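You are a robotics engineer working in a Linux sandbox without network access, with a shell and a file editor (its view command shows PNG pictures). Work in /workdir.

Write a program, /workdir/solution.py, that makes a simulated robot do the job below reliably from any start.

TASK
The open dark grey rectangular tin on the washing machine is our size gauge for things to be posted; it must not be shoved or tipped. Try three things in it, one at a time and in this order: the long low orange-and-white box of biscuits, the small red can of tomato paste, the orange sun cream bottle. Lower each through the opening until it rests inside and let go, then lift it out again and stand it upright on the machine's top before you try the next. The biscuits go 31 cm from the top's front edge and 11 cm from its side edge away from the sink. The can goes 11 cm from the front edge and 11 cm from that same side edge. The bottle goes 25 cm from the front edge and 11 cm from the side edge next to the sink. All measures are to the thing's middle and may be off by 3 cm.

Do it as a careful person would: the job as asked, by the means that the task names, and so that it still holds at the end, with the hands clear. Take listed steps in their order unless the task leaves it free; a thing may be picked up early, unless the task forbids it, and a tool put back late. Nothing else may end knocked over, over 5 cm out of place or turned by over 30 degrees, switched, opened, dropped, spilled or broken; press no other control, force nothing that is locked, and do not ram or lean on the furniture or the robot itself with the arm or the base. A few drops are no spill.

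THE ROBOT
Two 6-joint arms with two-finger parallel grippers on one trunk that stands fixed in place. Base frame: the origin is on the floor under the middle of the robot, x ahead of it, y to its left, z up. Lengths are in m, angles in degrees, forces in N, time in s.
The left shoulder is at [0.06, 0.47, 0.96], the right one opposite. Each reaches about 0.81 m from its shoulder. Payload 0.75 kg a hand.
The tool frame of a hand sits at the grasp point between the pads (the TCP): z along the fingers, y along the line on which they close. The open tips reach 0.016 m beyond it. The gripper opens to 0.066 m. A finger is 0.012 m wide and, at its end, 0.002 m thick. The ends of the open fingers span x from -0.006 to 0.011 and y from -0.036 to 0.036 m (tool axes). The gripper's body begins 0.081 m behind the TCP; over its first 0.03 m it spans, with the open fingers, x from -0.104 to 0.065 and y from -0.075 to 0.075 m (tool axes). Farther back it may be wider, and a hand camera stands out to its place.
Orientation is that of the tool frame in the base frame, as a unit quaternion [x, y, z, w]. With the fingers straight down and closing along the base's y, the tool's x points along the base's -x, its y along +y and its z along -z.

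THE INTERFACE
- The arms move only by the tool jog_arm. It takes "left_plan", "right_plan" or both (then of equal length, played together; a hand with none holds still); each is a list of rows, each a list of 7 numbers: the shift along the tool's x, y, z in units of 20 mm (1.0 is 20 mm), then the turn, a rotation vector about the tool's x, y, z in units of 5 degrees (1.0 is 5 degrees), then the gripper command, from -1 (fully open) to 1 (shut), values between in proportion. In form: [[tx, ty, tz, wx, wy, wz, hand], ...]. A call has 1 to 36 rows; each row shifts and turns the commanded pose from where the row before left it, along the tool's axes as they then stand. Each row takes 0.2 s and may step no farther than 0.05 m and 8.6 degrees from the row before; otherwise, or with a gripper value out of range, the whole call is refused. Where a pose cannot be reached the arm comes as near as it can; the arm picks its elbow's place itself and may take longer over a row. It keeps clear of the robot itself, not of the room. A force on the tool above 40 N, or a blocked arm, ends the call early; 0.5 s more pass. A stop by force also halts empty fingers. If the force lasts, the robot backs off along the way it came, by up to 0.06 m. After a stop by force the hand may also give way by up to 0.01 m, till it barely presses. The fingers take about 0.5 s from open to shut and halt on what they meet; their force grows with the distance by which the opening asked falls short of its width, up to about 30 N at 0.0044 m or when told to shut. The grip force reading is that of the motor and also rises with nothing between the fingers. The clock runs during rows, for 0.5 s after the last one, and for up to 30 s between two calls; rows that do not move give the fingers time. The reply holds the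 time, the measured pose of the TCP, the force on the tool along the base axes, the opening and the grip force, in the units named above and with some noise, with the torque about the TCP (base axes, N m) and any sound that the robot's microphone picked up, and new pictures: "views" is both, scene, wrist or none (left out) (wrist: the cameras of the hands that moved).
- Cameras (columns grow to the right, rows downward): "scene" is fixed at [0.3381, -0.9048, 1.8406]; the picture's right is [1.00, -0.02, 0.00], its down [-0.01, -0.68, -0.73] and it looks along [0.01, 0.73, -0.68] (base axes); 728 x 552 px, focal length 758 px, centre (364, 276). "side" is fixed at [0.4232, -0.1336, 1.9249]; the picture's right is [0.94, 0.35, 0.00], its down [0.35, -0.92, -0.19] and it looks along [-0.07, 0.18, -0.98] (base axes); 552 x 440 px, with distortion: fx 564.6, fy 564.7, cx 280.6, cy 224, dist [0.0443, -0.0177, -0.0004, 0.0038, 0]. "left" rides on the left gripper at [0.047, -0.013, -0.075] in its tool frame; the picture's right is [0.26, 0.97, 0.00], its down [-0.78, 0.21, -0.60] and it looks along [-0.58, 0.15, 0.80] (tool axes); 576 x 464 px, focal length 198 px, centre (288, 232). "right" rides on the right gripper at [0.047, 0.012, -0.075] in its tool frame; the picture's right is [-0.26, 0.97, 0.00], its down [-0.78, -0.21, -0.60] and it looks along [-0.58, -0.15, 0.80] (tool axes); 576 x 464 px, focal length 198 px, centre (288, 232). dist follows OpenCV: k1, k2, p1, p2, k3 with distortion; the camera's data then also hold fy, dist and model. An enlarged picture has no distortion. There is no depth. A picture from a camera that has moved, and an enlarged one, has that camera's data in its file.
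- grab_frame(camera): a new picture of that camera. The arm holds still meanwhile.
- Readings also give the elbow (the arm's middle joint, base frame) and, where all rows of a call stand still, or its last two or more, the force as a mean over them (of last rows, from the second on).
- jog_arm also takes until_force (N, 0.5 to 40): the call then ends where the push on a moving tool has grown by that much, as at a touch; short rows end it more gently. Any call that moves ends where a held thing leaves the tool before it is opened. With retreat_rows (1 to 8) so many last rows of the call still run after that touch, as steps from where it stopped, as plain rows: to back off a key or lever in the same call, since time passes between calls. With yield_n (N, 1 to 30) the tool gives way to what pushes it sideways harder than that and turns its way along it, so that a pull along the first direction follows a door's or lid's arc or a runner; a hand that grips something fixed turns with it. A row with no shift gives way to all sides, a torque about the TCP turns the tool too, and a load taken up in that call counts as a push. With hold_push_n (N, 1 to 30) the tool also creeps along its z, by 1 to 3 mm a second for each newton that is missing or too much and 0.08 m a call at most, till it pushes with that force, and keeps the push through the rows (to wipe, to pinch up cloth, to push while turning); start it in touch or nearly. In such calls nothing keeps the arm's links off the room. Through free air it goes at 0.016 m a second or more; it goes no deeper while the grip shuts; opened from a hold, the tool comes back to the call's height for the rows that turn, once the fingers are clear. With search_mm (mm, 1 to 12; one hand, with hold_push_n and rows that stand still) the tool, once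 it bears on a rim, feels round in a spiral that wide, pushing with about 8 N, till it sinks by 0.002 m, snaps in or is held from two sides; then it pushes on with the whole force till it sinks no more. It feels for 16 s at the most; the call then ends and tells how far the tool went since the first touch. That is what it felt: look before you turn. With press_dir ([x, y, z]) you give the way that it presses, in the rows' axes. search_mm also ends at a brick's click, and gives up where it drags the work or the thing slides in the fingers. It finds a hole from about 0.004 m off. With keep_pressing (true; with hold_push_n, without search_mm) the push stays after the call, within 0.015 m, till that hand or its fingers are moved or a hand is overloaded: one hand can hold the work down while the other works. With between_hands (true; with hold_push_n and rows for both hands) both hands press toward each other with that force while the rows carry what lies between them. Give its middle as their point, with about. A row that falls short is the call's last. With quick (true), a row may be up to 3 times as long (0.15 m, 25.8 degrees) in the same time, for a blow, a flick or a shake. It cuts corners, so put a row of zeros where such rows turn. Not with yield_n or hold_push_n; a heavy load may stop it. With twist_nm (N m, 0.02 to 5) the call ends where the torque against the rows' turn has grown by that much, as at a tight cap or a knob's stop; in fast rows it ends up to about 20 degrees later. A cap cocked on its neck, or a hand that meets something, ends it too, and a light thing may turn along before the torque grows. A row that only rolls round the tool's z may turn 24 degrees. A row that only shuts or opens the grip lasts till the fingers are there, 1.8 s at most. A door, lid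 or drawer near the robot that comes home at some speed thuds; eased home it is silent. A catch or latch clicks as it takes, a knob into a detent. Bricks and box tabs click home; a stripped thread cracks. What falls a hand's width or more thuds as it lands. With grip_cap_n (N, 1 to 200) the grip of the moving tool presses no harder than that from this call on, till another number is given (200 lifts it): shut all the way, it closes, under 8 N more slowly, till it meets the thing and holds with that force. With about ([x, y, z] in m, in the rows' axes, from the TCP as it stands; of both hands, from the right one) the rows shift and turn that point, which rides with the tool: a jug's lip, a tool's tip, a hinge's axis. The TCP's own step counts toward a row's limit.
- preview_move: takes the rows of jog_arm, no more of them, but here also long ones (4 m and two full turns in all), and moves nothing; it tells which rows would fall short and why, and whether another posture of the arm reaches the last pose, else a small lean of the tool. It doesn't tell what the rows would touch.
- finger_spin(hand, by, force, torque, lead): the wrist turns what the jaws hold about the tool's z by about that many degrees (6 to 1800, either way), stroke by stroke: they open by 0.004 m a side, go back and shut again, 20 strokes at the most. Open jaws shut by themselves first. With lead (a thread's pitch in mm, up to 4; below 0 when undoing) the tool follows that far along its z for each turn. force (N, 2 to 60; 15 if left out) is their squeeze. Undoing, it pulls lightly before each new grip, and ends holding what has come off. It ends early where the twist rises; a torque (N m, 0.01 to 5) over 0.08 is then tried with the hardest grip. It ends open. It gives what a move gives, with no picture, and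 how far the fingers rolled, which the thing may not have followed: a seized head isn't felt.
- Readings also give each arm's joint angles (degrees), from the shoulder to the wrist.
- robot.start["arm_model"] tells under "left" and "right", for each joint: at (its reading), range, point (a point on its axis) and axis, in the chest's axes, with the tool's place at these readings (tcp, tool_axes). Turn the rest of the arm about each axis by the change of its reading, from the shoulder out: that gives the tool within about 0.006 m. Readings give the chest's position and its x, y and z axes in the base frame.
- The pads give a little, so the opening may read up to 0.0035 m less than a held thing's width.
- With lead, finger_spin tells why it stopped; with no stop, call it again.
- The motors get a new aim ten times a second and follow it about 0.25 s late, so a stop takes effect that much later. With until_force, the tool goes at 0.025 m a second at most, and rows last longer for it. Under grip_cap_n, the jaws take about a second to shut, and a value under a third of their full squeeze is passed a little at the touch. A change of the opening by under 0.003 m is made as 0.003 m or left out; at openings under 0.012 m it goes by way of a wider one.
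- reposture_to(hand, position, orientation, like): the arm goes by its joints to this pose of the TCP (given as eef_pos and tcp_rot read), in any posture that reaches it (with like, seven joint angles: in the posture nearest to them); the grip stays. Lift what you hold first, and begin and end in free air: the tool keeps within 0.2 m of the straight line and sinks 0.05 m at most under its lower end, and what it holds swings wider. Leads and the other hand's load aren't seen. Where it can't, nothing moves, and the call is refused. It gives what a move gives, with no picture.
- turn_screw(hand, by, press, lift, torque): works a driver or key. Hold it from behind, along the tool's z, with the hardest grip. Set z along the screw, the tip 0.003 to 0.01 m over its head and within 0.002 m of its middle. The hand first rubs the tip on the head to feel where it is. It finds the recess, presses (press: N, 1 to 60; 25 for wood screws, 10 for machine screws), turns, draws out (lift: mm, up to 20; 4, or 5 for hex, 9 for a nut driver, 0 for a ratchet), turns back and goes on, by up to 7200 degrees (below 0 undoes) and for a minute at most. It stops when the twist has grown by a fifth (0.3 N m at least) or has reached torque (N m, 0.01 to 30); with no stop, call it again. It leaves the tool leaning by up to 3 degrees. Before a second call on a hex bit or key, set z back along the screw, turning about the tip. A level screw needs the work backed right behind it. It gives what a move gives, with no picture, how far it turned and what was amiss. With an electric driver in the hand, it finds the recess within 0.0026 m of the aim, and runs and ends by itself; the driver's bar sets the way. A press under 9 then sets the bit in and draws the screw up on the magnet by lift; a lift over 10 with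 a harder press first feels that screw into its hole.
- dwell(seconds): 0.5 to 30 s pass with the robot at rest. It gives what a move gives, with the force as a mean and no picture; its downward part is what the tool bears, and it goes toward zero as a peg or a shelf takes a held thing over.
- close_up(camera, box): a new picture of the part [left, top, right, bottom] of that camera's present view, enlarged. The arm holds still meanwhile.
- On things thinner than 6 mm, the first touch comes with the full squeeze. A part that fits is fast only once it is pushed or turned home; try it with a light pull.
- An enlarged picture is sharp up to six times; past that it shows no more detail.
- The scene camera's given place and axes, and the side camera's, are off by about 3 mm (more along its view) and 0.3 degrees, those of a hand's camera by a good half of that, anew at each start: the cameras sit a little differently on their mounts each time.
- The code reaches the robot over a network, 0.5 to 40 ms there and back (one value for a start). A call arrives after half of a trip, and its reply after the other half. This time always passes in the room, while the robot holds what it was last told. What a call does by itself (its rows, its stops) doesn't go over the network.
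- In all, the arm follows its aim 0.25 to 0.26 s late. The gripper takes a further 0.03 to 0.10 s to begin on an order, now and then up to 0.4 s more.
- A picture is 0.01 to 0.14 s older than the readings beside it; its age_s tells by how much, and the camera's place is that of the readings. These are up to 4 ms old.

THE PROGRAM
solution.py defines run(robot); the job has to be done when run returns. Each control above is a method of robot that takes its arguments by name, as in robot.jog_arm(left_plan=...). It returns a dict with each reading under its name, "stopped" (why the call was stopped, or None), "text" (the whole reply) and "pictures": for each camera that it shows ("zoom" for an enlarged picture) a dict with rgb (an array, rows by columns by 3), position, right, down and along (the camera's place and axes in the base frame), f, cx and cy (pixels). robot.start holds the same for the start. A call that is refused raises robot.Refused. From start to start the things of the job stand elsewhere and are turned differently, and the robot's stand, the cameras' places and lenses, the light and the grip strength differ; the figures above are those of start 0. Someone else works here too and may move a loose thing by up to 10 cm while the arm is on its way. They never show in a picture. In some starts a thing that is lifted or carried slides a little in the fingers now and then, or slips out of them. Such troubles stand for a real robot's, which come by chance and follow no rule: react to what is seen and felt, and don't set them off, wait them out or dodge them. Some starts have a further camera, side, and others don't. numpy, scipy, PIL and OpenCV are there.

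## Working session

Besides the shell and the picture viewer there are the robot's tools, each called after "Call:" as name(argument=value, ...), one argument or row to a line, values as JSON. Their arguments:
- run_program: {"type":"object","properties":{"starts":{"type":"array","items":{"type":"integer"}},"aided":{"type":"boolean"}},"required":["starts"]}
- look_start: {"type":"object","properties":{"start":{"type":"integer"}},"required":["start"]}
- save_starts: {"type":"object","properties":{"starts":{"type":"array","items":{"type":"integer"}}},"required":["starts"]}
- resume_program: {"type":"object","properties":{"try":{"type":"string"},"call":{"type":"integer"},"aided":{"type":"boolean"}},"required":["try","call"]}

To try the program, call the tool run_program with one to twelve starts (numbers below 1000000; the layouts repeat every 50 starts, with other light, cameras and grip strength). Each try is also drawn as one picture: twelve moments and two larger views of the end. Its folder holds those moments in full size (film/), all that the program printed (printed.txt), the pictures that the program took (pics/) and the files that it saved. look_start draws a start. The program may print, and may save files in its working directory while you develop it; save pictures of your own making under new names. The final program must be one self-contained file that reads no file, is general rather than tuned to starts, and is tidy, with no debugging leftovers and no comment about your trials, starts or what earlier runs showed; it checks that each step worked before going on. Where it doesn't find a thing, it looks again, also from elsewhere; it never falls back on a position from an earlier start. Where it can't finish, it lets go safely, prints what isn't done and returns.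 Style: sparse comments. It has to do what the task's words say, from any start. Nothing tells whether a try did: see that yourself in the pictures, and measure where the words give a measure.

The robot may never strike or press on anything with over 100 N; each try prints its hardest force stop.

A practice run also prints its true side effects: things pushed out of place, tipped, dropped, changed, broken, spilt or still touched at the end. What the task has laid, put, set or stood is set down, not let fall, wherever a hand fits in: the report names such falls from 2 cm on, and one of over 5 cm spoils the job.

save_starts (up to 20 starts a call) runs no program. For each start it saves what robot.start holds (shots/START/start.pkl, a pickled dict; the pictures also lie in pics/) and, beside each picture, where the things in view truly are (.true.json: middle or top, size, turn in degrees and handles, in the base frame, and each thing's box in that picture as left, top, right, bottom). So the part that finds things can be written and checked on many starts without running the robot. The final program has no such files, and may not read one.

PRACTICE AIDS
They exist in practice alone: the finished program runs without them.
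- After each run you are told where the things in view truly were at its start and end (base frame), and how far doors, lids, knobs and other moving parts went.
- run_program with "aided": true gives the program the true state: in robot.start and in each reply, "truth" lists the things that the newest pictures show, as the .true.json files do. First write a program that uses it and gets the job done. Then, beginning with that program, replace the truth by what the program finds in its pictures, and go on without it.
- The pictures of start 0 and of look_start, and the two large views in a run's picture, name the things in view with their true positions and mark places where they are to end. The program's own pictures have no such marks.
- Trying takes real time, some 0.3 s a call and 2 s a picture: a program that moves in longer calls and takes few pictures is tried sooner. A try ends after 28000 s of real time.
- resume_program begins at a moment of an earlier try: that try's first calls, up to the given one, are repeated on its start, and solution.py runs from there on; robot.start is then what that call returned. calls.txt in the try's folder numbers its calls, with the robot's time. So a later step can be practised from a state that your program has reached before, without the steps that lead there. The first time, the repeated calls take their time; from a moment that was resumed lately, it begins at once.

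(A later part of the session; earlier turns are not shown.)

```bash
cd /workdir && cat src/e_find.py src/f_plan.py
```

```text
# ---------------------------------------------------------------- finding things

GOOD_MATCH = {"tin": 0.7, "biscuits": 0.7, "can": 0.5, "bottle": 0.6, "cocoa": 0.45}


def distance_to(name, local):
    """Signed distance from points, in a thing's own axes, to that thing taken as solid."""
    half = HALF[name].astype(local.dtype)
    x, y, z = np.moveaxis(np.abs(local), -1, 0)
    sides = (np.hypot(x, y) - half[0], z - half[2]) if name in ROUND else (x - half[0], y - half[1], z - half[2])
    return np.sqrt(sum(np.maximum(side, 0) ** 2 for side in sides)) + np.minimum(np.maximum.reduce(sides), 0)


def over_tin(world, places):
    if "tin" not in world.base:
        return np.zeros(np.shape(places)[:-1], bool)
    tin = world.pose("tin")
    return (np.abs((places - tin[:3, 3]) @ tin[:3, :2]) < TIN_HALF).all(-1)


def half_height(name, axes):
    sizes = np.abs(axes[..., 2, :]) * HALF[name]
    return np.hypot(sizes[..., 0], sizes[..., 1]) + sizes[..., 2] if name in ROUND else sizes.sum(-1)


def resting(world, name, places, axes):
    """Poses of a thing with these axes that rests on the top, or on the tin's floor, at these places."""
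    poses = frame(places, axes)
    floor = TOP_Z + TIN_FLOOR * (name != "tin" and over_tin(world, poses[..., :3, 3]))
    poses[..., 2, 3] = floor + half_height(name, axes)
    return poses


def find_top(world, views):
    x, y, heading = grid(np.arange(0.38, 0.75, 0.014), np.arange(-0.25, 0.36, 0.014), np.arange(-3, 4) * 3 * DEG).T
    return world.search("top", frame(np.c_[x, y, np.full(len(x), TOP_Z)], headings(heading)), views, 0.014)


def free_spots(world, name, pitch, near):
    """Places on the top, or on the part of it near a point, where a thing's middle could be."""
    spots = grid(np.arange(-TOP_DEPTH / 2, TOP_DEPTH / 2, pitch), np.arange(-TOP_WIDTH / 2, TOP_WIDTH / 2, pitch), [0])
    spots = apply(world.pose("top"), spots)
    if near is not None:
        spots = spots[np.linalg.norm((spots - near)[:, :2], axis=1) < 0.125]
    for other in world.things():
        if other != "top" and not world.holder[other] and not (name == "tin" and other in GOALS):
            away = distance_to(other, apply(inverse(world.pose(other)), spots + 0.02 * UP))
            spots = spots[(away > 0.6 * HALF[name].min()) | ((away < -0.015) & (other == "tin" and name != "cocoa"))]
    return spots[:, None]


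def find_standing(world, name, views, near):
    pitch = 0.006 if name == "can" else 0.008 if name in ROUND else 0.011
    axes = headings([0] if name in ROUND else np.arange(0, 180, 10) * DEG)
    poses = resting(world, name, free_spots(world, name, pitch, near), axes[None]).reshape(-1, 4, 4)
    return world.search(name, poses, views, 0.7 * pitch)


def find_fallen(world, name, views, near, leaning):
    """Searches for a thing that lies on the top or in the tin or, with leaning, that leans on the tin's wall."""
    spots, found = free_spots(world, name, 0.01, near), []
    if leaning:
        spots = spots[over_tin(world, spots[:, 0])]
    for tip, axis in itertools.product(range(22, 71, 12) if leaning else [90], np.eye(3)[:1 if name in ROUND else 2]):
        axes = headings(np.arange(0, 360, 12) * DEG) @ turn(axis * tip * DEG)
        poses = resting(world, name, spots, axes[None]).reshape(-1, 4, 4)
        room = clearance(world, poses, thing_cloud(name), name, over_tin(world, poses[:, :3, 3]))
        found.append(poses[(room > -0.01) & (room < (0.012 if leaning else np.inf))])
    trial, (shown, matched) = world.search(name, np.concatenate(found), views, 0.007)
    return trial, (shown, matched - 0.05 * leaning)  # a leaning pose has more freedom to fit by chance


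def evidence(support):
    return support[0] * (support[1] - 0.4)


def relock(world, views):
    """Fits the world to the views, taking more pains where a hand's camera may be far from where it is thought."""
    before, wrist = world.copy(), views[-1]
    support = world.fit(views)
    if wrist.camera in HANDS and (before.unsure(wrist.camera) or support.get(wrist.eye, (0, 1))[1] < 0.6):
        before.loosen(wrist.camera, spread(2, 2, 2, 0.7, 0.7, 0.7))
        guess = before.refit(wrist)
        world.adopt(before)
        support = world.fit(views, guess)
    return support


def update(world, views):
    """Fits the world to new pictures, and searches for what has moved or is missing."""
    if "top" not in world.base:
        found, (shown, matched) = find_top(world, views)
        if shown < 4 or matched < 0.62:
            return {}
        world.adopt(found)
    before = world.copy()
    support = relock(world, views)
    for name in HALF:
        shown, matched = support.get(name, (0, 0))
        known, held = name in world.base, world.holder.get(name)
        if known and (shown < 2.5 or matched > GOOD_MATCH[name]):
            continue
        trial, found = before.copy(), world.copy()
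        if held:
            trial.loosen(name, spread(10, 2, 10, 5, 15, 5))
            better = trial.copy().fit(views).get(name, (0, 0))
        else:
            trial.forget(name)
            found.forget(name)
            near = world.pose(name)[:3, 3] if known else None
            results = [find_standing(found, name, views, near)]
            if name in world.dropped or (known and name in GOALS and max(matched, results[0][1][1]) < 0.45):
                results += [find_fallen(found, name, views, near, leaning) for leaning in (False, True)]
            found, better = max(results, key=lambda result: evidence(result[1]))
        if better[0] > 2.5 and better[1] > 0.5 and evidence(better) > 1.2 * evidence((shown, matched)) + 0.3:
            if not held:
                trial.put(name, found.pose(name), resting_doubt(name, found.pose(name), 5, 3))
        elif held or not known or matched > 0.3:
            continue
        elif name in GOALS:
            world.dropped.add(name)
        before = trial
        world.adopt(before.copy())
        support = relock(world, views)
    return support


# ---------------------------------------------------------------- planning

REACH = 0.594  # from the shoulder to the wrist, with the hand just above the top
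DOWN = np.diag([-1.0, 1, -1])
PAD = np.array([0.0025, 0, 0.01])  # where the fingers touch, in tool axes
TIP = np.array([0.0025, 0, 0.016])
PLAY = 0.008  # how much wider than a thing the fingers stand around it
RIM = TOP_Z + TIN_HEIGHT
GRIP_LEVELS = {"biscuits": (0.015, 0.0245), "can": (0.012, 0.022), "bottle": (0.008, 0.026)}  # above the middle
CAP_WIDTH, CAP_LEVELS = 0.03, (0.06, 0.067)  # of the bottle
AWKWARD, HOPELESS = 35, 150  # the cost of a plan that is tight, and of one that would run into something
ANGLE_LIMITS = np.array([(-110, 13, 0, -110, 28, -130), (110, 120, 145, 110, 116, 130)]) * DEG


def thickness(name):
    return 2 * HALF[name][1]


def padded(points, radius):
    return np.c_[points, np.full(len(points), radius)]


def hand_cloud(hand, width):
    """Points on the gripper, each with a radius."""
    parts = [padded(Solid(finger_rings(width, side)[[0, 1, 2, 4]], PLAIN, 0.008).points, 0) for side in (1, -1)]
    for low, high in (*HAND_BLOCKS, HAND_CAMERA[hand]):
        points = grid(*(np.linspace(a, b, 2 + int((b - a) / 0.028)) for a, b in zip(low, high)))
        parts.append(padded(points[((points == low) | (points == high)).any(1)], 0.006))
    return np.concatenate(parts)


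def thing_cloud(name):
    x, y, z = HALF[name]
    return padded(np.concatenate([circle(x, level)[::2] if name in ROUND else rectangle(x, y, level)
                                  for level in np.linspace(-z, z, 5)]
                                 + ([] if name in ROUND else [grid(np.linspace(-x, x, 9), (-y, y), [-z])])), 0)


def clearance(world, poses, cloud, skip, inside=False):
    """For each pose of a cloud, its distance from the things; inside tells that it goes down into the tin."""
    points, radii = cloud[:, :3].astype(np.float32), cloud[:, 3].astype(np.float32)
    span = np.linalg.norm(points, axis=1).max() + 0.04
    least = np.full(len(poses), 0.1)
    for name in set(world.things()) - {"top", skip}:
        local = (inverse(world.pose(name)) @ poses).astype(np.float32)
        near = distance_to(name, local[:, :3, 3]) < span
        local = apply(local[near], points)
        away = distance_to(name, local)
        if name == "tin" and np.any(inside):
            wall = (TIN_HALF - TIN_WALL - np.abs(local[..., :2])).min(-1)
            above = local[..., 2] - TIN_HEIGHT / 2
            within = np.hypot(np.maximum(wall, 0), np.maximum(above, 0)) + np.minimum(np.maximum(wall, above), 0)
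            away = np.where(np.broadcast_to(inside, near.shape)[near, None], within, away)
        least[near] = np.minimum(least[near], (away - radii).min(1))
    return least


def room_clearance(world, poses, cloud):
    """The same for the machine's top, the wall behind it and the sink unit beside it."""
    x, y, z = np.moveaxis(apply(inverse(world.pose("top")) @ poses, cloud[:, :3]), -1, 0)
    sink = np.maximum(y + TOP_WIDTH / 2 + 0.02, np.minimum(z - 0.13, np.maximum(y + 0.42, -0.1 - x)))
    return (np.minimum.reduce([z, TOP_DEPTH / 2 + 0.05 - x, sink]) - cloud[:, 3]).min(1)


def crowding(distance):
    return 24 * np.exp(-np.maximum(distance, -0.02) / 0.004) + 3 * np.exp(-distance / 0.015)


def leaned(link, tools, pivot, reach, least=0.0):
    """Tool poses leaned about a point in the hand to bring the wrist to a reach, and the angles of their lean."""
    centre = carried(tools, pivot)
    wrist, home = carried(tools, -link.hand * UP) - centre, link.shoulder - centre
    a, b = np.linalg.norm(wrist, axis=-1), np.linalg.norm(home, axis=-1)
    allowed = np.arccos(np.clip((a * a + b * b - reach ** 2) / (2 * a * b), -1, 1))
    lean = np.maximum(np.arccos(np.clip((wrist * home).sum(-1) / (a * b), -1, 1)) - allowed, least)
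    return frame(centre, turn(unit(np.cross(wrist, home)) * lean[..., None])) @ frame(-centre) @ tools, lean


def raised(link, tools, pivot, heights):
    """Tool poses lifted straight up, leaning where they must to stay in reach."""
    tools = frame(np.asarray(heights)[..., None] * UP) @ tools
    return leaned(link, tools, pivot, REACH + 0.03 * np.minimum(tools[..., 2, 3] - 0.89, 0.18))


def foot(name, poses):
    """The point under the middle of a thing, level with its lowest part."""
    return poses[..., :3, 3] - half_height(name, poses[..., :3, :3])[..., None] * UP


def strain(link, name, poses, grasps, tilt):
    """The cost, for the arm alone, of holding a thing at these poses and of lifting it from there."""
    tools, pivot = poses @ grasps, carried(inverse(poses @ grasps), foot(name, poses))
    cost = 0.5 * ramp(link.stretch(tools), 0.54, REACH) ** 2
    for height, easy in ((0, tilt), (0.125, 11)):
        lifted, lean = raised(link, tools, pivot, height)
        angles = link.angles(lifted)
        beyond = np.maximum(np.maximum(ANGLE_LIMITS[0] - angles, angles - ANGLE_LIMITS[1]), 0)
        cost += (lean / (easy * DEG)) ** 2 + ((beyond / (2 * DEG)) ** 2).sum(-1) + 0.1 * angles[:, 5] ** 2
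    return cost


def tightness(world, hand, name, width, poses, grasps, inside, touching):
    """The least clearance met in taking or leaving a thing at these poses, where it may be touching something."""
    link, tools = world.linkage(hand), poses @ grasps
    pivot = carried(inverse(tools), foot(name, poses))
    wide, shut = hand_cloud(hand, width + PLAY), hand_cloud(hand, width)
    allowance = touching and np.maximum(0.006 - clearance(world, poses, thing_cloud(name), name, inside), 0)
    own = apply(grasps, wide[wide[:, 3] > 0, :3])
    least = [room_clearance(world, tools, wide), distance_to(name, own).min(1) - 0.004]
    for height, cloud in ((0, wide), (0.035, shut), (0.07, None), (0.1, None)):
        lifted = raised(link, tools, pivot, height)[0]
        least.append(clearance(world, lifted @ inverse(grasps), thing_cloud(name), name, inside) + allowance)
        if cloud is not None:
            least.append(clearance(world, lifted, cloud, name, inside))
    return np.minimum.reduce(least)


def evolve(cost, low, high, rounds=9):
    """The cheapest parameters found between the bounds. cost may skip rows that it knows to exceed a limit."""
    random = np.random.default_rng(0)
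    pool, costs, limit = np.zeros((0, len(low))), np.zeros(0), 60
    fresh = random.uniform(low, high, (3000, len(low)))
    for share in np.arange(rounds) / rounds:
        pool, costs = np.r_[pool, fresh], np.r_[costs, cost(fresh, limit)]
        best = np.argsort(costs)[:round(60 - 45 * share)]
        pool, costs, limit = pool[best], costs[best], costs[best[-1]]
        parents = pool[random.integers(len(pool), size=600)]
        change = random.normal(size=parents.shape) * (random.random(parents.shape) < 0.4)
        fresh = np.clip(parents + change * (high - low) * 0.25 * 0.05 ** share, low, high)
    return pool[0], costs[0]


class Target:
    """Where a thing may be put: stood in the "tin", at its "goal" or "halfway", or "laid" down on the top."""

    def __init__(self, kind, name, next_hand=None):
        self.kind, self.name, self.next_hand = kind, name, next_hand
        self.centre = np.array(GOALS[name]) if kind == "goal" else np.zeros(2)
        margin = 0.03 + (HALF[name][2] + 0.04 if kind == "laid" else HALF[name][0])
        self.half = {"tin": TIN_HALF - HALF[name][:2], "goal": np.full(2, 0.018)}.get(
            kind, np.array([TOP_DEPTH, TOP_WIDTH]) / 2 - margin)

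    def poses(self, world, spots):
        """Poses from rows of x, y and heading."""
        anchor, heading = world.pose("tin" if self.kind == "tin" else "top"), spots[..., 2]
        if self.kind == "tin" and self.name not in ROUND:
            heading = np.round(heading / np.pi) * np.pi
        places = carried(anchor, (self.centre + spots[..., :2]) @ np.eye(2, 3))
        tip = turn([0, np.pi / 2 * (self.kind == "laid"), 0])
        return resting(world, self.name, places, anchor[:3, :3] @ headings(heading) @ tip)

    def cost(self, world, spots, poses):
        if self.kind in ("tin", "goal"):
            return (np.linalg.norm(spots[:, :2], axis=1) / (0.008 if self.kind == "goal" else 0.03)) ** 2
        way = (poses[:, :3, 3] - world.links[self.next_hand].shoulder)[:, :2]
        askew = 0 if self.name in ROUND else 3 * (unit(way) * poses[:, :2, 1]).sum(1) ** 2
        return (np.maximum(np.linalg.norm(way, axis=1) - 0.5, 0) / 0.06) ** 2 + askew


def grasp_poses(heading, roll, pitch, along, level):
    """Tool poses in a thing's axes; with no pitch the fingers point from its top to its bottom."""
    axes = Rotation.from_euler("ZXY", np.c_[heading, roll, -pitch]).as_matrix() @ DOWN
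    return frame(np.c_[along * np.cos(heading), along * np.sin(heading), level] - axes @ PAD, axes)


class Move:
    """One hand taking a thing from where it is to a target: the grasp, the spot and what they cost."""

    def __init__(self, world, hand, target, by_cap=False):
        self.hand, self.name, self.target = hand, target.name, target
        self.width, self.levels = (CAP_WIDTH, CAP_LEVELS) if by_cap else (thickness(self.name), GRIP_LEVELS[self.name])
        along, laid = 0 if self.name in ROUND else 0.03, target.kind == "laid"
        low = np.r_[-target.half, -np.pi, -np.pi, -10 * DEG, -10 * DEG, -along, self.levels[0]]
        high = np.r_[target.half, np.pi, np.pi, 10 * DEG, 62 * DEG, along, self.levels[1]]
        if laid:
            low[5:], high[5:7] = (-140 * DEG, -0.008, 0.013 - HALF[self.name][2]), (140 * DEG, 0.008)
        best, self.cost = evolve(lambda rows, limit: self.rate(world, rows, limit), low, high, 30 if laid else 9)
        self.best = best  # DEV
        self.grasp, self.spot = self.grasps(best[None])[0][0], best[:3]

    def grasps(self, rows):
        """The grasps as they are taken, and as they are once the closing fingers have squared the thing up."""
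        heading, roll, pitch, along, level = rows[:, 3:].T
        if self.name in ROUND:
            squared = np.pi * (pitch < -45 * DEG)
        else:
            heading = squared = np.round(heading / np.pi) * np.pi
        return grasp_poses(heading, roll, pitch, along, level), grasp_poses(squared, 0 * roll, pitch, along, level)

    def rate(self, world, rows, limit):
        roll, pitch, along, level = rows[:, 4:].T
        cost = (roll / (4 * DEG)) ** 2 + (along / 0.012) ** 2
        if self.target.kind == "laid":
            cost += (np.cos(pitch) / 0.3) ** 2 + (4 * level / HALF[self.name][2]) ** 2 + (along / 0.004) ** 2
        else:
            cost += (pitch / (30 * DEG)) ** 2
            cost += (1 if self.name == "bottle" else 6) * ramp(level, *self.levels) ** 2
        return self.rate_ends(world, rows[:, :3], *self.grasps(rows), cost, limit)

    def rate_ends(self, world, spots, taken, held, cost, limit):
        places, now = self.target.poses(world, spots), world.pose(self.name)
        ends = [(3, places, held, self.target.kind == "tin", False)]
        if taken is not None:
            ends.append((1, np.broadcast_to(now, places.shape), taken, over_tin(world, now[:3, 3]), not upright(now)))
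        if self.target.kind == "laid":  # the slanting grasp by which it is to be stood up afterwards
            slant = grasp_poses(0, 0, 52 * DEG, 0, GRIP_LEVELS[self.name][0])
            ends.append((1, places, np.broadcast_to(slant, places.shape), False, False))
        cost = cost + self.target.cost(world, spots, places)
        cost += sum(strain(world.linkage(self.hand), self.name, poses, grasps, tilt) for tilt, poses, grasps, *_ in ends)
        hopeful = np.argsort(cost // 8, kind="stable")[:300]
        hopeful = hopeful[cost[hopeful] < limit]
        extra = np.full(len(cost), 1e4)
        extra[hopeful] = sum(
            crowding(tightness(world, self.hand, self.name, self.width, poses[hopeful], grasps[hopeful], *rest))
            for _, poses, grasps, *rest in ends)
        return cost + extra

    def adapt(self, world, freedom):
        """Chooses the spot anew, within some freedom, for the way the thing lies in the hand."""
        self.grasp = inverse(world.pose(self.name)) @ world.pose(self.hand)
        high = np.r_[self.target.half, np.inf]
        self.spot, self.cost = evolve(lambda spots, limit: self.rate_ends(
            world, spots, None, np.broadcast_to(self.grasp, (len(spots), 4, 4)), 0, limit),
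            np.maximum(self.spot - freedom, -high), np.minimum(self.spot + freedom, high), 6)

    def place(self, world):
        return self.target.poses(world, self.spot)


class Shift:
    """Fingertips set astride a round thing that lies in the tin, to roll and turn it to where it can be grasped."""

    def __init__(self, world, hand, name):
        self.hand, self.name, self.width = hand, name, 0.8 * thickness(name)
        high = np.array([np.pi, 135 * DEG, 0.01])
        best, self.cost = evolve(lambda rows, limit: self.rate_seats(world, rows), -high, high, 7)
        self.best = best  # DEV
        self.grasp = self.grasps(best[None])[0]

    def grasps(self, rows):
        heading, pitch, level = rows.T
        axes = Rotation.from_euler("ZY", np.c_[heading, -pitch]).as_matrix() @ DOWN
        seat = np.sqrt(thickness(self.name) ** 2 - self.width ** 2) / 2 + 0.006 * np.abs(np.cos(pitch))
        return frame(level[:, None] * UP - seat[:, None] * unit(axes[..., 2] * (1, 1, 0)) - axes @ TIP, axes)

    def askew(self, world):
        """The turn that lays the thing across the tin or, if it is too long for that, along it."""
        x, y = world.pose(self.name)[:3, 2] @ world.pose("tin")[:3, :2]
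        return np.arctan(x / y if HALF[self.name][2] < TIN_HALF[1] else -y / x)

    def rate(self, world, poses, tools):
        cloud = hand_cloud(self.hand, self.width)
        room = np.minimum(*(clearance(world, frame(z * UP) @ tools, cloud, self.name, True) for z in (0, 0.02)))
        return (strain(world.linkage(self.hand), self.name, poses, inverse(poses) @ tools, 2) + crowding(room)
                + (np.arccos(np.minimum(-tools[:, 2, 2], 1)) / 0.35) ** 2)

    def rate_seats(self, world, rows):
        link, pose, grasps = world.linkage(self.hand), world.pose(self.name), self.grasps(rows)
        middle = np.r_[world.pose("tin")[:2, 3], pose[2, 3]]
        last = raised(link, frame(middle, headings(self.askew(world)) @ pose[:3, :3]) @ grasps, PAD, 0)[0]
        return (self.rate(world, pose, pose @ grasps) + strain(link, self.name, last @ inverse(grasps), grasps, 2)
                + (rows[:, 2] / 0.008) ** 2 + (np.cos(rows[:, 1]) / 0.5) ** 2)

    def onward(self, world, tool):
        """The tool's next pose, or None if there is no more to gain. It can hardly drag the thing lengthwise."""
        pose, askew = world.pose(self.name), self.askew(world)
        centre, axis = pose[:3, 3], pose[:3, 2]

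        def placed(rows):
            way = headings(rows[:, 2] / 2) @ (rows[:, :2] @ (np.cross(UP, axis), axis))[..., None]
            moved = frame(centre + way[..., 0], headings(rows[:, 2]))
            leaning = frame(axes=turn(rows[:, 3:] @ np.eye(2, 3)))
            return moved @ frame(-centre) @ pose, moved @ leaning @ frame(-centre) @ tool

        def cost(rows, limit=None):
            poses, tools = placed(rows)
            aside = np.linalg.norm((carried(tools, -0.04 * UP) - world.pose("tin")[:3, 3])[:, :2], axis=1)
            return (self.rate(world, poses, tools) + (aside / 0.012) ** 2 + (rows[:, 1] / 0.004) ** 2
                    + crowding(clearance(world, poses, thing_cloud(self.name), self.name, True))
                    + np.abs(askew - rows[:, 2]) / (1.5 * DEG))

        high = np.array([0.022, 0.007, 30 * DEG, 9 * DEG, 9 * DEG])
        best, least = evolve(cost, -high, high, 6)
        off_middle = abs((carried(tool, TIP) - centre) @ axis) > HALF[self.name][2] - 0.013
        return None if off_middle or least > cost(np.zeros((1, 5)))[0] - 4 else placed(best[None])[1][0]


def cheapest(plans):
    return min(plans, key=lambda plan: plan.cost)


def plan_move(world, target, detour_cost):
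    """The next move toward a target: straight there, or halfway for the other hand or another grasp."""
    name, best = target.name, cheapest(Move(world, hand, target) for hand in HANDS)
    total = best.cost
    for hand, next_hand in itertools.product(HANDS, HANDS):
        if total < detour_cost + 8 or (hand == next_hand and upright(world.pose(name))):
            continue
        first = Move(world, hand, Target("halfway", name, next_hand))
        if first.cost + detour_cost < total:
            later = world.copy()
            later.put(name, first.place(world), np.ones(6))
            both = first.cost + detour_cost + Move(later, next_hand, target).cost
            if both < total:
                best, total = first, both
    return best


def plan_step(world, target, detour_cost, may_shift):
    """The next move or, for a round thing that lies too badly for one, what makes it lie better."""
    name, pose, best = target.name, world.pose(target.name), plan_move(world, target, detour_cost)
    if name in ROUND and not upright(pose):
        if best.cost > AWKWARD / 1.5 and name == "bottle" and pose[2, 2] > 0.3:
            best = cheapest([best] + [Move(world, hand, Target("halfway", name, hand), True) for hand in HANDS])
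        if best.cost > AWKWARD:
            best = cheapest([best] + [Move(world, hand, Target("laid", name, hand)) for hand in HANDS])
        if best.cost > AWKWARD and may_shift and abs(pose[2, 2]) < 0.1 and over_tin(world, pose[:3, 3]):
            shift = cheapest(Shift(world, hand, name) for hand in HANDS)
            if shift.cost < best.cost and shift.onward(world, pose @ shift.grasp) is not None:
                return shift
    return best
```

```bash
cd /workdir && cat src/g_arm.py
```

```text
# ---------------------------------------------------------------- arm control

SAG = 0.025  # how far a rising arm may stay below its aim
SLACK = np.array([0, 1.5, 0.7, 0, 0, 0]) * DEG  # how far an aim moves before the joint follows it
GIVE = np.array([0, 0.006, 0.003])  # how far the first three joints yield, in radians per N m
STRIDE = np.array([2.2, 2, 4, 5, 5, 7]) * DEG
LEAST_BEND = 12 * DEG
# With the elbow bent less than this, the friction of shoulder and elbow reads as up to 40 N, and stops the arm,
# whenever the upper arm rises as the elbow bends, or sinks as it straightens.
STIFF_BEND = 41 * DEG


def stairs(start, end):
    """Angles from start to end in which shoulder and elbow take turns, the waiting one eased off."""
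    way, shoulder = np.sign(end - start), np.arange(6) == 1
    first = shoulder == (way[1] > 0)
    ease, more = np.array([(0, 1.6, 1.1, 0, 0, 0), (0, 0, 1.5, 0, 0, 0)]) * DEG * way[[0, 2, 1, 3, 4, 5]]
    levels = np.linspace(start, end, 2 + int(abs(end[2] - start[2]) / (7 * DEG)))
    return [start] + [np.where(first, *pair) for a, b in zip(levels, levels[1:]) for pair in (
        (a, a - ease), (b + ease + more, a - ease - more), (b + more, a - ease - more), (b, b))]


def swing(link, start, end):
    """Poses from start to end that run straight in the joints' angles, but for stairs where the arm is stiff."""
    a, b = link.angles(np.array([start, end]))
    corners = [a, b]
    if min(a[2], b[2]) < STIFF_BEND:
        border = a + (b - a) * (STIFF_BEND - a[2]) / (b[2] - a[2] or 1)
        corners[1:1] = stairs(*(angles if angles[2] < STIFF_BEND else border for angles in corners))
    return np.array([link.pose(angles) for a, b in zip(corners, corners[1:])
                     for angles in np.linspace(a, b, 1 + int(np.ceil(np.abs((b - a) / STRIDE).max())))[1:]] + [end])


class Setback(Exception):
    """A step didn't work out; the job goes on from what is then seen. Its weight uses up patience."""

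    def __init__(self, message, weight=1):
        super().__init__(message)
        self.weight = weight


class Arm:
    def __init__(self, robot, world, hand):
        self.robot, self.world, self.hand, self.link = robot, world, hand, world.links[hand]
        self.note(robot.start)
        self.aim, self.grip, self.squeeze, self.holding, self.girth = self.reading, -1.0, 200, None, 0
        bearing = 75 * DEG * (-1 if hand == "left" else 1)
        self.rest = frame(self.link.shoulder + headings(bearing) @ (0.25, 0, 0.19), headings(bearing) @ DOWN)

    def note(self, reply):
        self.reading, self.force = read_pose(reply, self.hand), np.array(reply[self.hand + "_wrist_force"], float)
        self.world.take_reading(self.hand, reply)

    def pose(self):
        return self.world.pose(self.hand)

    def press(self):
        """How far the hand stays above its aim, going by the motors' torques behind the force reading."""
        tool, joints = self.link.chain(self.link.angles(self.reading))
        wrist, tip = (np.cross(joints[:3, 0], point - joints[:3, 1]).T for point in (joints[4, 1], tool[:3, 3]))
        torques = (wrist.T + 0.05 ** 2 * np.linalg.pinv(wrist, 0.02)) @ self.force
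        return tip[2] @ (GIVE * torques) - 0.0125 * tip[2, 1] ** 2

    def play(self, aims):
        """Sends the arm through poses given as it reads them. Tells whether it ran to the end."""
        rows = []
        for aim in aims:
            change = gap(aim, self.aim)
            count = 1 + int(max(np.linalg.norm(change[:3]) / 0.025, np.linalg.norm(change[3:]) / (7 * DEG)))
            for _ in range(count):
                before, self.aim = self.aim, nudge(self.aim, change / count)
                step = inverse(before) @ self.aim
                rows.append(np.r_[step[:3, 3] / 0.02, turn_vector(step[:3, :3]) / (5 * DEG), self.grip].tolist())
        whole = True
        for first in range(0, len(rows), 36):
            reply = self.robot.jog_arm(**{self.hand + "_plan": rows[first:first + 36]}, grip_cap_n=self.squeeze)
            self.note(reply)
            if reply["stopped"]:
                whole = False
                break
        if not whole or (np.abs(gap(self.aim, self.reading)) > spread(25, 25, 50, 9, 9, 9)).any():
            self.aim, whole = self.reading, False
        self.check_hold()
        return whole

    def check_hold(self):
        if self.holding and self.world.width[self.hand] < self.girth - 0.012:
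            name, self.holding = self.holding, None
            self.world.forget(name)
            self.world.dropped.add(name)
            raise Setback(f"the {name} slipped out of the fingers")

    def open_to(self, width):
        self.holding, self.grip = None, float(np.clip(1 - 2 * width / OPEN, -1, 1))
        self.play([self.aim] * 3)

    def shut(self, squeeze):
        self.grip, self.squeeze = 1.0, squeeze
        self.play([self.aim] * 7)

    def cloud(self):
        points = [hand_cloud(self.hand, self.world.width[self.hand])]
        if self.holding:
            in_hand = inverse(self.pose()) @ self.world.pose(self.holding)
            points.append(padded(apply(in_hand, thing_cloud(self.holding)[:, :3]), 0))
        return np.concatenate(points)

    def pivot(self):
        if not self.holding:
            return PAD
        return carried(inverse(self.pose()) @ self.world.pose(self.holding), -HALF[self.holding] * UP)

    def wound(self, way):
        """The aim with the joints' slack taken up for going up (1) or down (-1)."""
        share = np.clip((self.press() + (0.016 if way > 0 else 0.003)) / 0.02, *sorted((0, 1.2 * way)))
        return self.link.pose(self.link.angles(self.aim) + share * SLACK * (1, 1, -1, 1, 1, 1))

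    def eased(self, before, aim):
        """The aim, leaned where the arm is stiff so that shoulder and elbow both go up or both go down."""
        old, new = self.link.angles(np.array([before, aim]))
        if min(old[2], new[2]) > STIFF_BEND:
            return aim

        def bent(bend):
            return leaned(self.link, aim, self.pivot(), self.link.span(max(bend, LEAST_BEND)), -np.pi)[0]

        sink = old[1] - self.link.angles(bent(old[2]))[1]
        return bent(old[2] + np.clip(new[2] - old[2], *sorted((0.34 * sink, 2 * sink))))

    def above(self, goal, heights):
        return raised(self.world.linkage(self.hand), goal, self.pivot(), heights)[0]

    def route(self, goal, hover):
        """Aims that lead up, across and to at least hover above goal, at the lowest level that is clear."""
        world, link, pivot, cloud, best = self.world, self.link, self.pivot(), self.cloud(), (-np.inf, None)
        truly, wound = inverse(self.reading) @ self.pose(), self.wound(1)
        start, end = carried(wound @ truly, pivot)[2], carried(goal, pivot)[2]
        for level in np.arange(0.88 if len(world.things()) == len(SOLIDS) else 1.02, 1.11, 0.015):
            rise = raised(link, wound, pivot, np.linspace(0, level - start, 2 + int(abs(level - start) / 0.025)))[0]
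            rise = list(itertools.accumulate([wound, *rise[1:]] if level > start else [wound], self.eased))
            across = swing(link, rise[-1], world.as_read(self.hand, self.above(goal, max(level - end, hover))))
            if "top" not in world.base:
                return [*rise, *across]
            low = frame(-SAG * UP) @ across @ truly
            room = min(clearance(world, low, cloud, self.holding).min(), room_clearance(world, low, cloud).min())
            if room > best[0] + 0.002:
                best = room, [*rise, *across]
            if room > 0.018:
                break
        return best[1]

    def travel(self, goal, hover=0.0):
        if not any(self.play(self.route(goal, hover)) for _ in range(5)):
            raise Setback(f"the {self.hand} arm was stopped on its way")

    def park(self):
        if np.linalg.norm(gap(self.rest, self.pose())[:3]) > 0.06:
            self.travel(self.rest)

    def height(self, goal):
        return carried(self.pose(), self.pivot())[2] - carried(goal, self.pivot())[2]

    def creep(self, goal, height, within=0.005, touch=False):
        """Follows the line over goal to a height, or within so much of it, steering by the readings."""
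        pivot, now = frame(self.pivot()), self.height(goal)
        way, idle, extra, free, steady = np.sign(height - now), 0.0, 0, self.aim, False

        def wanted(level):
            return self.world.as_read(self.hand, self.above(goal, level)) @ pivot

        for _ in range(30):
            error, left = gap(wanted(now), self.reading @ pivot), (height - now) * way
            aside = max(np.linalg.norm(error[:2]), 0.06 * np.linalg.norm(error[3:]))
            if left > (within if way < 0 else 0.001):
                step = left + 0.003 if way > 0 else max((left + within) / 2.2, 0.002, min(2 * idle, left + 0.002))
                step = min(step, 0.025, 0.004 if aside > 0.005 and not idle else 1)
            elif aside < 0.002 or extra == 3 or way > 0 or touch:
                return
            else:
                step, extra = 0.0, extra + 1
            aim = self.aim if steady or not step else self.wound(way)
            step = min(step, 0.01) if abs(aim[2, 3] - self.aim[2, 3]) > 0.008 else step
            change = gap(wanted(now + way * step), wanted(now)) + error * (0.8, 0.8, 0.8, 0.5, 0.5, 0.5)
            further = nudge(aim @ pivot, change) @ inverse(pivot)
            steady = self.play([further if np.linalg.norm(error[3:]) > 4 * DEG else self.eased(aim, further)])
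            before, now = now, self.height(goal)
            if (now - before) * way < 0.35 * step:
                idle += step
            else:
                idle, free = 0.0, self.aim
            if touch and now < 0.007 and (self.press() > 0.014 or idle > 0.005 + 2 * max(now, 0)):
                self.play([free])
                return
            if way < 0 and self.press() > 0.016:
                self.play([frame(0.02 * UP) @ self.aim])
                raise Setback(f"the {self.hand} hand met something {now - height:.3f} m early", 3)
        raise Setback(f"the {self.hand} arm doesn't follow")

    def slide(self, goal):
        """Leads the fingertips to goal, bearing down lightly on what they ride on. Tells whether they stayed on it."""
        tip = frame(TIP)
        start = self.pose() @ tip
        way = gap(goal @ tip, start)
        count = 1 + int(max(np.linalg.norm(way[:3]) / 0.006, np.linalg.norm(way[3:]) / (6 * DEG)))
        for share in np.minimum(np.arange(1, count + 2) / count, 1):
            wanted = self.world.as_read(self.hand, nudge(start, share * way) @ inverse(tip)) @ tip
            change = 0.7 * gap(wanted, self.reading @ tip)
            if change[2] > 0.005:
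                return False
            change[2] = np.clip(max(0.5 * (self.press() - 0.009), change[2] - 0.004), -0.004, 0.004)
            self.play([nudge(self.aim @ tip, change) @ inverse(tip)])
        return True
```

```bash
cd /workdir && cat src/h_job.py; cat tail.py; cat summ.py
```

```text
# ---------------------------------------------------------------- the job

SQUEEZE = {"biscuits": 16, "can": 200, "bottle": 200}
NECK = {"biscuits": 0, "can": 0, "bottle": 0.039}  # how far a narrow top stands above the body


class Job:
    def __init__(self, robot):
        self.robot, self.world = robot, World(robot.start)
        self.arms = {hand: Arm(robot, self.world, hand) for hand in HANDS}
        self.fixed = [camera for camera in ("scene", "side") if camera in robot.start["pictures"]]
        self.seen_at = {hand: self.world.pose(hand) for hand in HANDS}
        self.tried, self.surveyed = set(), False

    # ------------------------------------------------------------ looking

    def window(self, camera):
        """The part of a fixed camera's picture that shows the top and what stands on it."""
        picture = self.robot.start["pictures"][camera]
        corners = apply(self.world.pose("top"), block((-TOP_DEPTH / 2 - 0.03, -TOP_WIDTH / 2 - 0.03, -0.02),
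                                                      (TOP_DEPTH / 2 + 0.03, TOP_WIDTH / 2 + 0.03, 0.12)))
        local = (corners - picture["position"]) @ np.column_stack([picture[key] for key in ("right", "down", "along")])
        uv = picture["f"] * local[:, :2] / local[:, 2:] + (picture["cx"], picture["cy"])
        size = picture["rgb"].shape[1::-1]
        return np.clip([uv.min(0), uv.max(0)], 0, size).astype(int).ravel().tolist()

    def views(self, hand):
        reply, pictures = self.robot.dwell(seconds=0.5), {}
        for arm in self.arms.values():
            arm.note(reply)
            arm.check_hold()
        for camera in self.fixed + [hand] * bool(hand):
            if camera in self.fixed and "top" in self.world.base:
                pictures[camera] = self.robot.close_up(camera=camera, box=self.window(camera))["pictures"]["zoom"]
            else:
                pictures[camera] = self.robot.grab_frame(camera=camera)["pictures"][camera]
        return [self.world.view(camera, picture, reply) for camera, picture in pictures.items()]

    def look(self, hand=None):
        """Brings the world up to date from the fixed cameras and one hand's camera."""
        world, views = self.world, self.views(hand)
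        for side in HANDS:
            moved = min(np.linalg.norm(gap(world.pose(side), self.seen_at[side]) * (1, 1, 1, 0.2, 0.2, 0.2)), 0.3)
            world.loosen(side, spread(1.5, 1.5, 1.5, 0.4, 0.4, 0.4) * np.sqrt(moved / 0.15))
            self.seen_at[side] = world.pose(side)
        for name in world.things():
            if name != "top":
                world.loosen(name, spread(1.5, 1.5, 1.5, 2, 2, 2) if world.holder[name]
                             else resting_doubt(name, world.pose(name), 1, 0.7))
        update(world, views)

    def park(self):
        for arm in self.arms.values():
            arm.park()

    def knows(self, *names):
        return all(name in self.world.base for name in ("top", "tin", *names))

    def survey(self, *names):
        """Looks with the arms out of the way, then with the hands' cameras from more and more places."""
        self.park()
        self.look()
        for x, y in (0.08, 0.14), (0.18, 0.24), (0.03, 0.06):
            for hand in HANDS:
                top = self.world.base.get("top", frame((0.52, 0.05, TOP_Z)))
                place = carried(top, np.array([x - TOP_DEPTH / 2, y if hand == "left" else -y, 0.28]))
                self.arms[other_hand(hand)].park()
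                self.arms[hand].travel(frame(place, DOWN))
                self.look(hand)
            if self.knows(*names):
                return
        raise Setback("not everything is to be seen", 4)

    def layout(self):
        back = inverse(self.world.pose("top"))
        return {name: back @ self.world.pose(name) for name in self.world.things() if not self.world.holder[name]}

    def changed(self, layout):
        now = self.layout()
        return now.keys() != layout.keys() or any(
            (np.abs(gap(now[name], layout[name])) > spread(12, 12, 12, 9, 9, 9)).any() for name in now)

    # ------------------------------------------------------------ handling

    def approach(self, plan, opening, heights):
        """Brings the hand down toward a plan's grasp, looking at each height that nothing has been moved."""
        arm, layout = self.arms[plan.hand], self.layout()
        self.arms[other_hand(plan.hand)].park()
        arm.open_to(opening)
        for move, height in zip(itertools.chain([arm.travel], itertools.repeat(arm.creep)), heights):
            move(self.world.pose(plan.name) @ plan.grasp, height)
            self.check(plan.hand, layout)

    def check(self, hand, layout):
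        self.look(hand)
        if self.changed(layout):
            raise Setback("things stand otherwise than planned for")

    def take(self, move):
        world, arm, name, layout = self.world, self.arms[move.hand], move.name, self.layout()
        pose, inside, narrow = world.pose(name), self.in_tin(name), move.width + PLAY
        depth = pose[2, 3] + half_height(name, pose[:3, :3]) - carried(pose @ move.grasp, PAD)[2]
        self.approach(move, narrow if inside and not upright(pose) else OPEN, (depth + 0.05, depth + 0.018))
        arm.creep(world.pose(name) @ move.grasp, depth - NECK[name] * upright(pose), 0.002)
        if inside:
            arm.open_to(narrow)
        self.check(move.hand, layout)
        arm.creep(world.pose(name) @ move.grasp, 0, 0.001)
        arm.shut(SQUEEZE[name])
        if abs(world.width[move.hand] - move.width + 0.002) > 0.006:
            raise Setback(f"the fingers didn't close on the {name}")
        world.attach(name, move.hand)
        arm.holding, arm.girth = name, move.width

    def shift(self, plan):
        world, arm, name = self.world, self.arms[plan.hand], plan.name
        self.approach(plan, plan.width, (0.075, 0.045, 0.015))
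        arm.creep(world.pose(name) @ plan.grasp, -0.004, 0.001, touch=True)
        tin = world.pose("tin")
        for _ in range(7):
            goal, astride = plan.onward(world, arm.pose()), inverse(arm.pose()) @ world.pose(name)
            if goal is None or not arm.slide(goal):
                break
            world.settle(name, arm.pose() @ astride, 6)
            world.loosen("tin", resting_doubt("tin", tin, 2, 1.5))
            self.look(plan.hand)
            if not self.in_tin(name) or np.linalg.norm(gap(world.pose("tin"), tin)[:2]) > 0.008:
                break
        arm.creep(arm.pose(), 0.06)
        self.look(plan.hand)

    def rim_height(self, arm, goal):
        """How far above goal the held thing is just clear of the tin's rim."""
        heights = np.arange(0.026, 0.16, 0.002)
        poses = arm.above(goal, heights) @ inverse(arm.pose()) @ self.world.pose(arm.holding)
        return heights[np.abs(foot(arm.holding, poses)[:, 2] - RIM - 0.011).argmin()]

    def lift(self, arm):
        start, inside = arm.pose(), over_tin(self.world, self.world.pose(arm.holding)[:3, 3])
        arm.creep(start, 0.025)
        self.look(arm.hand)
        if inside:
            arm.creep(start, self.rim_height(arm, start))
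            self.look(arm.hand)

    def set_down(self, move):
        world, arm, name, inside = self.world, self.arms[move.hand], move.name, move.target.kind == "tin"

        def goal():
            return move.place(world) @ inverse(world.pose(name)) @ arm.pose()

        def as_planned():
            self.look(move.hand)
            slid = np.abs(gap(inverse(world.pose(name)) @ arm.pose(), move.grasp)) > spread(15, 15, 15, 7, 7, 7)
            if slid.any() or self.changed(layout):
                return False
            if inside:
                move.adapt(world, (0.004, 0.004, 0))
            return True

        for _ in range(4):
            layout = self.layout()
            move.adapt(world, (1, 1, np.pi))
            entry = self.rim_height(arm, goal()) if inside else 0.025
            arm.travel(goal(), entry + SAG)
            if not as_planned():
                continue
            for height in (entry, 0.055, 0.02) if inside else (entry,):
                arm.creep(goal(), height)
                if not as_planned():
                    arm.creep(arm.pose(), max(entry - arm.height(goal()), 0))
                    break
            else:
                break
        else:
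            raise Setback(f"no steady way down for the {name}")
        for _ in range(2):
            arm.creep(goal(), -0.003, 0.001, touch=True)
            self.look(move.hand)
            if arm.height(goal()) < 0.005:
                return
        raise Setback(f"the {name} doesn't come to rest")

    def carry(self, move):
        """Stands the held thing at its target or, where that keeps failing, at any free spot."""
        arm = self.arms[move.hand]
        for attempt in range(5):
            if attempt == 2:
                move.target = Target("laid" if move.target.kind == "laid" else "halfway", move.name, move.hand)
            try:
                self.lift(arm)
                self.set_down(move)
                return
            except Setback as setback:
                if not arm.holding or attempt == 4:
                    raise
                print(f"Trying again: {setback}.")

    def let_go(self, arm):
        name = arm.holding
        self.world.settle(name, self.world.pose(name), 3)
        arm.open_to(arm.girth + 0.006 if over_tin(self.world, self.world.pose(name)[:3, 3]) else OPEN)
        self.withdraw(arm)

    def withdraw(self, arm):
        """Lifts the hand straight up till the fingers are above what stands near them."""
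        world, tips = self.world, carried(arm.pose(), PAD)
        tops = [world.pose(name)[2, 3] + half_height(name, world.pose(name)[:3, :3]) for name in world.things()
                if name != "top" and distance_to(name, carried(inverse(world.pose(name)), tips)) < 0.05]
        rise = max(tops, default=0) + 0.02 - tips[2]
        if rise > 0:
            arm.creep(arm.pose(), rise)

    def recover(self):
        """Empties the hands, lowering what they hold till it rests, and lifts them clear."""
        for arm in self.arms.values():
            if arm.holding:
                height = foot(arm.holding, self.world.pose(arm.holding))[2] - TOP_Z
                with contextlib.suppress(Setback):
                    arm.creep(frame(-height * UP) @ arm.pose(), -0.003, 0.001, touch=True)
            if arm.holding:
                self.world.forget(arm.holding)
                self.world.dropped.add(arm.holding)
            if arm.grip > 0:
                arm.open_to(self.world.width[arm.hand] + 0.012)
            with contextlib.suppress(Setback):
                self.withdraw(arm)

    # ------------------------------------------------------------ the steps

    def in_tin(self, name):
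        return self.knows(name) and over_tin(self.world, self.world.pose(name)[:3, 3])

    def done(self, name):
        return (name in self.tried - self.world.dropped and self.knows(name) and upright(self.world.pose(name))
                and np.linalg.norm(self.layout()[name][:2, 3] - GOALS[name]) < 0.024 and not self.in_tin(name))

    def gauge(self, name):
        """Tries a thing in the tin, if that is still to do, and stands it at its place. Tells whether it got done."""
        world, detour_cost, shifts, patience = self.world, 3, 0, 12
        for _ in range(24):
            if patience <= 0:
                break
            try:
                if not self.knows(name) or not self.surveyed:
                    self.survey(name)
                    self.surveyed = True
                if self.done(name):
                    break
                plan = plan_step(world, Target("goal" if name in self.tried else "tin", name), detour_cost, shifts < 4)
                if plan.cost > HOPELESS:
                    self.surveyed = False
                    raise Setback(f"no safe way to take the {name}", 4)
                if isinstance(plan, Shift):
                    shifts += 1
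                    self.shift(plan)
                    continue
                self.take(plan)
                self.carry(plan)
                self.let_go(self.arms[plan.hand])
                self.look(plan.hand)
                if plan.target.kind == "tin" and self.in_tin(name):
                    self.tried.add(name)
                detour_cost, shifts = 25 if plan.target.kind == "halfway" else 3, 0
            except (Setback, self.robot.Refused) as setback:
                print(f"Starting afresh with the {name}: {setback}.")
                patience -= getattr(setback, "weight", 3)
                self.recover()
        return self.done(name)


def run(robot):
    job = Job(robot)
    for _ in range(3):
        if not all(job.gauge(name) for name in GOALS):
            break
        with contextlib.suppress(Setback):
            job.park()
            job.look()
        if all(job.done(name) for name in GOALS):
            print("All three were tried in the tin and stand at their places.")
            return
    with contextlib.suppress(Setback):
        job.park()
    for name in GOALS:
        if not job.done(name):
            print(f"Not done: standing the {name} at its place." if name in job.tried
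                  else f"Not done: trying the {name} in the tin and standing it at its place.")


# ================= DEV TAIL
import pickle, time, traceback
np.set_printoptions(precision=1, suppress=True, linewidth=200)
NAMES={'box of biscuits':'biscuits','tin':'can','sun cream bottle':'bottle','biscuit tin':'tin','box of cocoa':'cocoa'}
U=np.array([1e3]*3+[1/DEG]*3)
LOG=open('log.txt','w'); TRUE={}; CLOCK=[0]; LOOKS=[]; CALLS=[0]
def log(*a): print(*a,file=LOG,flush=True)
_print=print
def print(*a,**k):
    _print(*a,**k)
    if 'file' not in k: _print('SAY c%d'%CALLS[0],*a,file=LOG,flush=True)
class Spy:
    def __init__(s,r): s.r=r; s.start=r.start; s.Refused=r.Refused; s.pics={}; s.take(r.start)
    def take(s,r):
        if 'time_s' in r: CLOCK[0]=r['time_s']
        T=r.get('truth') or []
        for t in (T.get('things',[]) if isinstance(T,dict) else T):
            if t['name'] in NAMES: TRUE[NAMES[t['name']]]=t
    def __getattr__(s,n):
        def f(**k):
            r=getattr(s.r,n)(**k); s.take(r); CALLS[0]+=1
            if n=='dwell': s.reply={a:b for a,b in r.items() if a!='pictures'}; s.pics={}
            if n in('close_up','grab_frame'):
                p=dict(list(r['pictures'].values())[0]); p['rgb']=cv2.imencode('.png',p['rgb'])[1]; s.pics[k['camera']]=p
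            if n=='jog_arm':
                odd=[l for l in r['text'].split('\n') if not l.startswith(('time_s','left_','right_','chest','stops so far','stopped')) and 'joints allow' not in l]
                if r['stopped'] or odd: log('   !! call',CALLS[0],r['stopped'],odd)
                s.last=r
            return r
        return f
def taus(s,r):
    j=s.link.chain(s.link.angles(s.reading))[1];J=np.cross(j[:3,0],j[4,1]-j[:3,1]).T
    return tuple(-np.linalg.solve(J+1e-6*np.eye(3),(J@J.T+.0025*np.eye(3))@np.array(r[s.hand+'_wrist_force']))[1:])
_play=Arm.play
def play(s,aims):
    try: return _play(s,aims)
    finally:
        r=s.robot.last
        log('    c%d t%.1f %s n%d tcp'%(CALLS[0],CLOCK[0],s.hand[0],len(aims)),s.pose()[:3,3]*1e3,'lag',gap(s.reading,s.aim)*U,'str %.3f w %.1f gf %.0f'%(s.link.stretch(s.aim),s.world.width[s.hand]*1e3,r[s.hand+'_grip_force']),'F %.0f'%np.linalg.norm(r[s.hand+'_wrist_force']),'q',r[s.hand+'_joint angles'][1],r[s.hand+'_joint angles'][3],'tau %.1f %.1f'%taus(s,r),'P %.0f'%(s.press()*1e3))
Arm.play=play
_creep=Arm.creep
def creep(s,goal,height,*a,**k):
    log('  creep from %.1f to %.1f'%(s.height(goal)*1e3,height*1e3)); n=CALLS[0]
    _creep(s,goal,height,*a,**k); h=s.height(goal)
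    log('  crept to %.1f (%.1f) in %d, off'%(h*1e3,height*1e3,CALLS[0]-n),gap(s.pose(),s.above(goal,h))*U)
Arm.creep=creep
_update=update
def update(w,views):
    t=time.process_time(); dr=set(w.dropped); prior=w.copy(); prior.angles=dict(w.angles); prior.width=dict(w.width); old={n:w.pose(n) for n in w.things()+list(HANDS)}
    sup=_update(w,views)
    state={k:v for k,v in prior.__dict__.items() if k not in('links','last')}; state['dropped']=dr
    LOOKS.append(dict(state=state,reply=SPY.reply,pics=SPY.pics,true=dict(TRUE),t=CLOCK[0],call=CALLS[0]))
    out=''
    for n in w.things():
        s=sup.get(n,(0,0)); out+=' | %s%s %.0f/%.2f'%(n[:3],'*'*bool(w.holder[n]),*s)
        if n in TRUE:
            t_=TRUE[n];P=w.pose(n);e=(P[:3,3]-t_['centre'])*1e3;out+=' e(%.0f %.0f %.0f'%tuple(e)
            if n not in ROUND: out+=' %.1fd'%((np.arctan2(P[1,0],P[0,0])/DEG-t_['yaw']+90)%180-90)
            if w.holder[n]: out+=' tilt %.0f/%.0f'%(np.arccos(min(P[2,2],1))/DEG,t_.get('tilt',0))
            out+=')'
        if w.holder[n]:
            g=inverse(w.pose(n))@w.pose(w.holder[n]);e=Rotation.from_matrix(g[:3,:3]@DOWN).as_euler('ZXY',degrees=True);pd=carried(g,PAD)*1e3
            out=' G[al %.0f lev %.0f roll %.1f pitch %.1f]'%(np.hypot(*pd[:2]),pd[2],e[1],-e[2])+out
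    h=views[-1].camera
    log('LOOK %d c%d t%.1f cpu %.1f'%(len(LOOKS)-1,CALLS[0],CLOCK[0],time.process_time()-t),h,(str(gap(w.pose(h),old[h])*U)+' %.0f/%.2f'%sup.get(h+' eye',(0,0))) if h in HANDS else '',out)
    if 'tin' in TRUE:
        c=[clearance(w,w.pose(a)[None],hand_cloud(a,w.width[a]),'biscuits' if 'tin' not in w.base else next((n for n in GOALS if n in w.base and over_tin(w,w.pose(n)[:3,3])),None),True)[0]*1e3 for a in HANDS]
        log('     clear %.1f true tin'%min(c),TRUE['tin']['centre'],TRUE['tin']['yaw'])
    return sup
_slide=Arm.slide
def slide(s,goal):
    log('  slide',gap(goal,s.pose())*U); k=_slide(s,goal); log('  slid, off',gap(s.pose(),goal)*U)
    SPY.grab_frame(camera='scene'); SPY.grab_frame(camera=s.hand); log('   truth',[(n,TRUE[n]['centre'],TRUE[n]['yaw'],TRUE[n].get('tilt')) for n in ('can','bottle','tin') if n in TRUE]); return k
Arm.slide=slide
_plan=plan_step
def plan_step(w,target,*dc):
    t=time.process_time();m=_plan(w,target,*dc);b=m.best
    if not upright(w.pose(m.name)):
        P=inverse(w.pose('tin'))@w.pose(m.name); log('FALLEN',m.name,'in tin frame',P[:3,3]*1e3,'axis',P[:3,2]*100,'true tilt',TRUE.get(m.name,{}).get('tilt'),'cpu %.0f'%(time.process_time()-t))
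    if isinstance(m,Shift):
        log('PLAN c%d t%.0f %s shift %s cost %.1f pitch %.0f level %.0f lean %.0f'%(CALLS[0],CLOCK[0],m.name,m.hand,m.cost,b[1]/DEG,b[2]*1e3,np.arccos(-(w.pose(m.name)@m.grasp)[2,2])/DEG)); return m
    s='PLAN c%d t%.0f %s %s %s cost %.1f roll %.0f pitch %.0f depth %.0f'%(CALLS[0],CLOCK[0],m.name,m.target.kind,m.hand,m.cost,*b[4:6]/DEG,(HALF[m.name][2]-b[7])*1e3)
    log(s); return m
_run=run
def run(robot):
    global SPY
    SPY=Spy(robot)
    if robot.start.get('time_s',0)>0:
        st=dict(robot.start); st.update(robot.dwell(seconds=.5)); st['pictures']={}
        for c in ('scene','side'):
            with contextlib.suppress(robot.Refused): st['pictures'][c]=robot.grab_frame(camera=c)['pictures'][c]
        SPY.start=st
    try: _run(SPY)
    except Exception: print(traceback.format_exc()[-900:]); log(traceback.format_exc())
    finally:
        st={k:v for k,v in SPY.start.items() if k!='pictures'}
        pickle.dump((st,LOOKS),open('looks.pkl','wb'))
import sys,re,glob,numpy as np
V='-v' in sys.argv
for pat in sys.argv[1:]:
  for d in sorted(glob.glob(f'runs/{pat}*')):
    L=open(d+'/log.txt').read().split('\n')
    T=[eval(l.split('true tin')[1].strip().replace('] ','],')) for l in L if 'true tin' in l]
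    out=[];last=T[0] if T else None;k=0;stops=0;plans=[];P=[]
    for l in L:
        if l.startswith('LOOK'): k=int(l.split()[1])
        if l.startswith('PLAN'):
            p=l.split();plans.append(p[3][:3]+'>'+p[4][0]+p[5][0].upper()+'%.0f'%float(p[7]))
            if V: out.append(l[5:])
        if l.startswith('FALLEN'): out.append('   '+l)
        if l.startswith('SAY let'): plans.append('!')
        if 'left the tool' in l: continue
        if 'passed its limit' in l: stops+=1
        elif '!!' in l: out.append(l.strip()[:100])
        if l.startswith('SAY') and 'All three' not in l: out.append(l+' (look %d)'%k)
        if 'true tin' in l:
            t=eval(l.split('true tin')[1].strip().replace('] ','],'))
            if max(abs(a-b) for a,b in zip(t[0],last[0]))>.0015 or abs((t[1]-last[1]+90)%180-90)>1.1: out.append(f'   tin moved by look {k}: {t}');last=t
    A=np.array([[float(x) for x in re.search(r'off \[(.*)\]',l).group(1).split()] for l in L if 'crept' in l]);r=np.linalg.norm(A[:,3:],axis=1)
    print('==',d[5:],'stops',stops,'lean err',np.sort(r)[::-1][:3].round(1),'xy %.1f'%np.linalg.norm(A[:,:2],axis=1).max(),' '.join(plans))
    if out: print('\n'.join(out))
```

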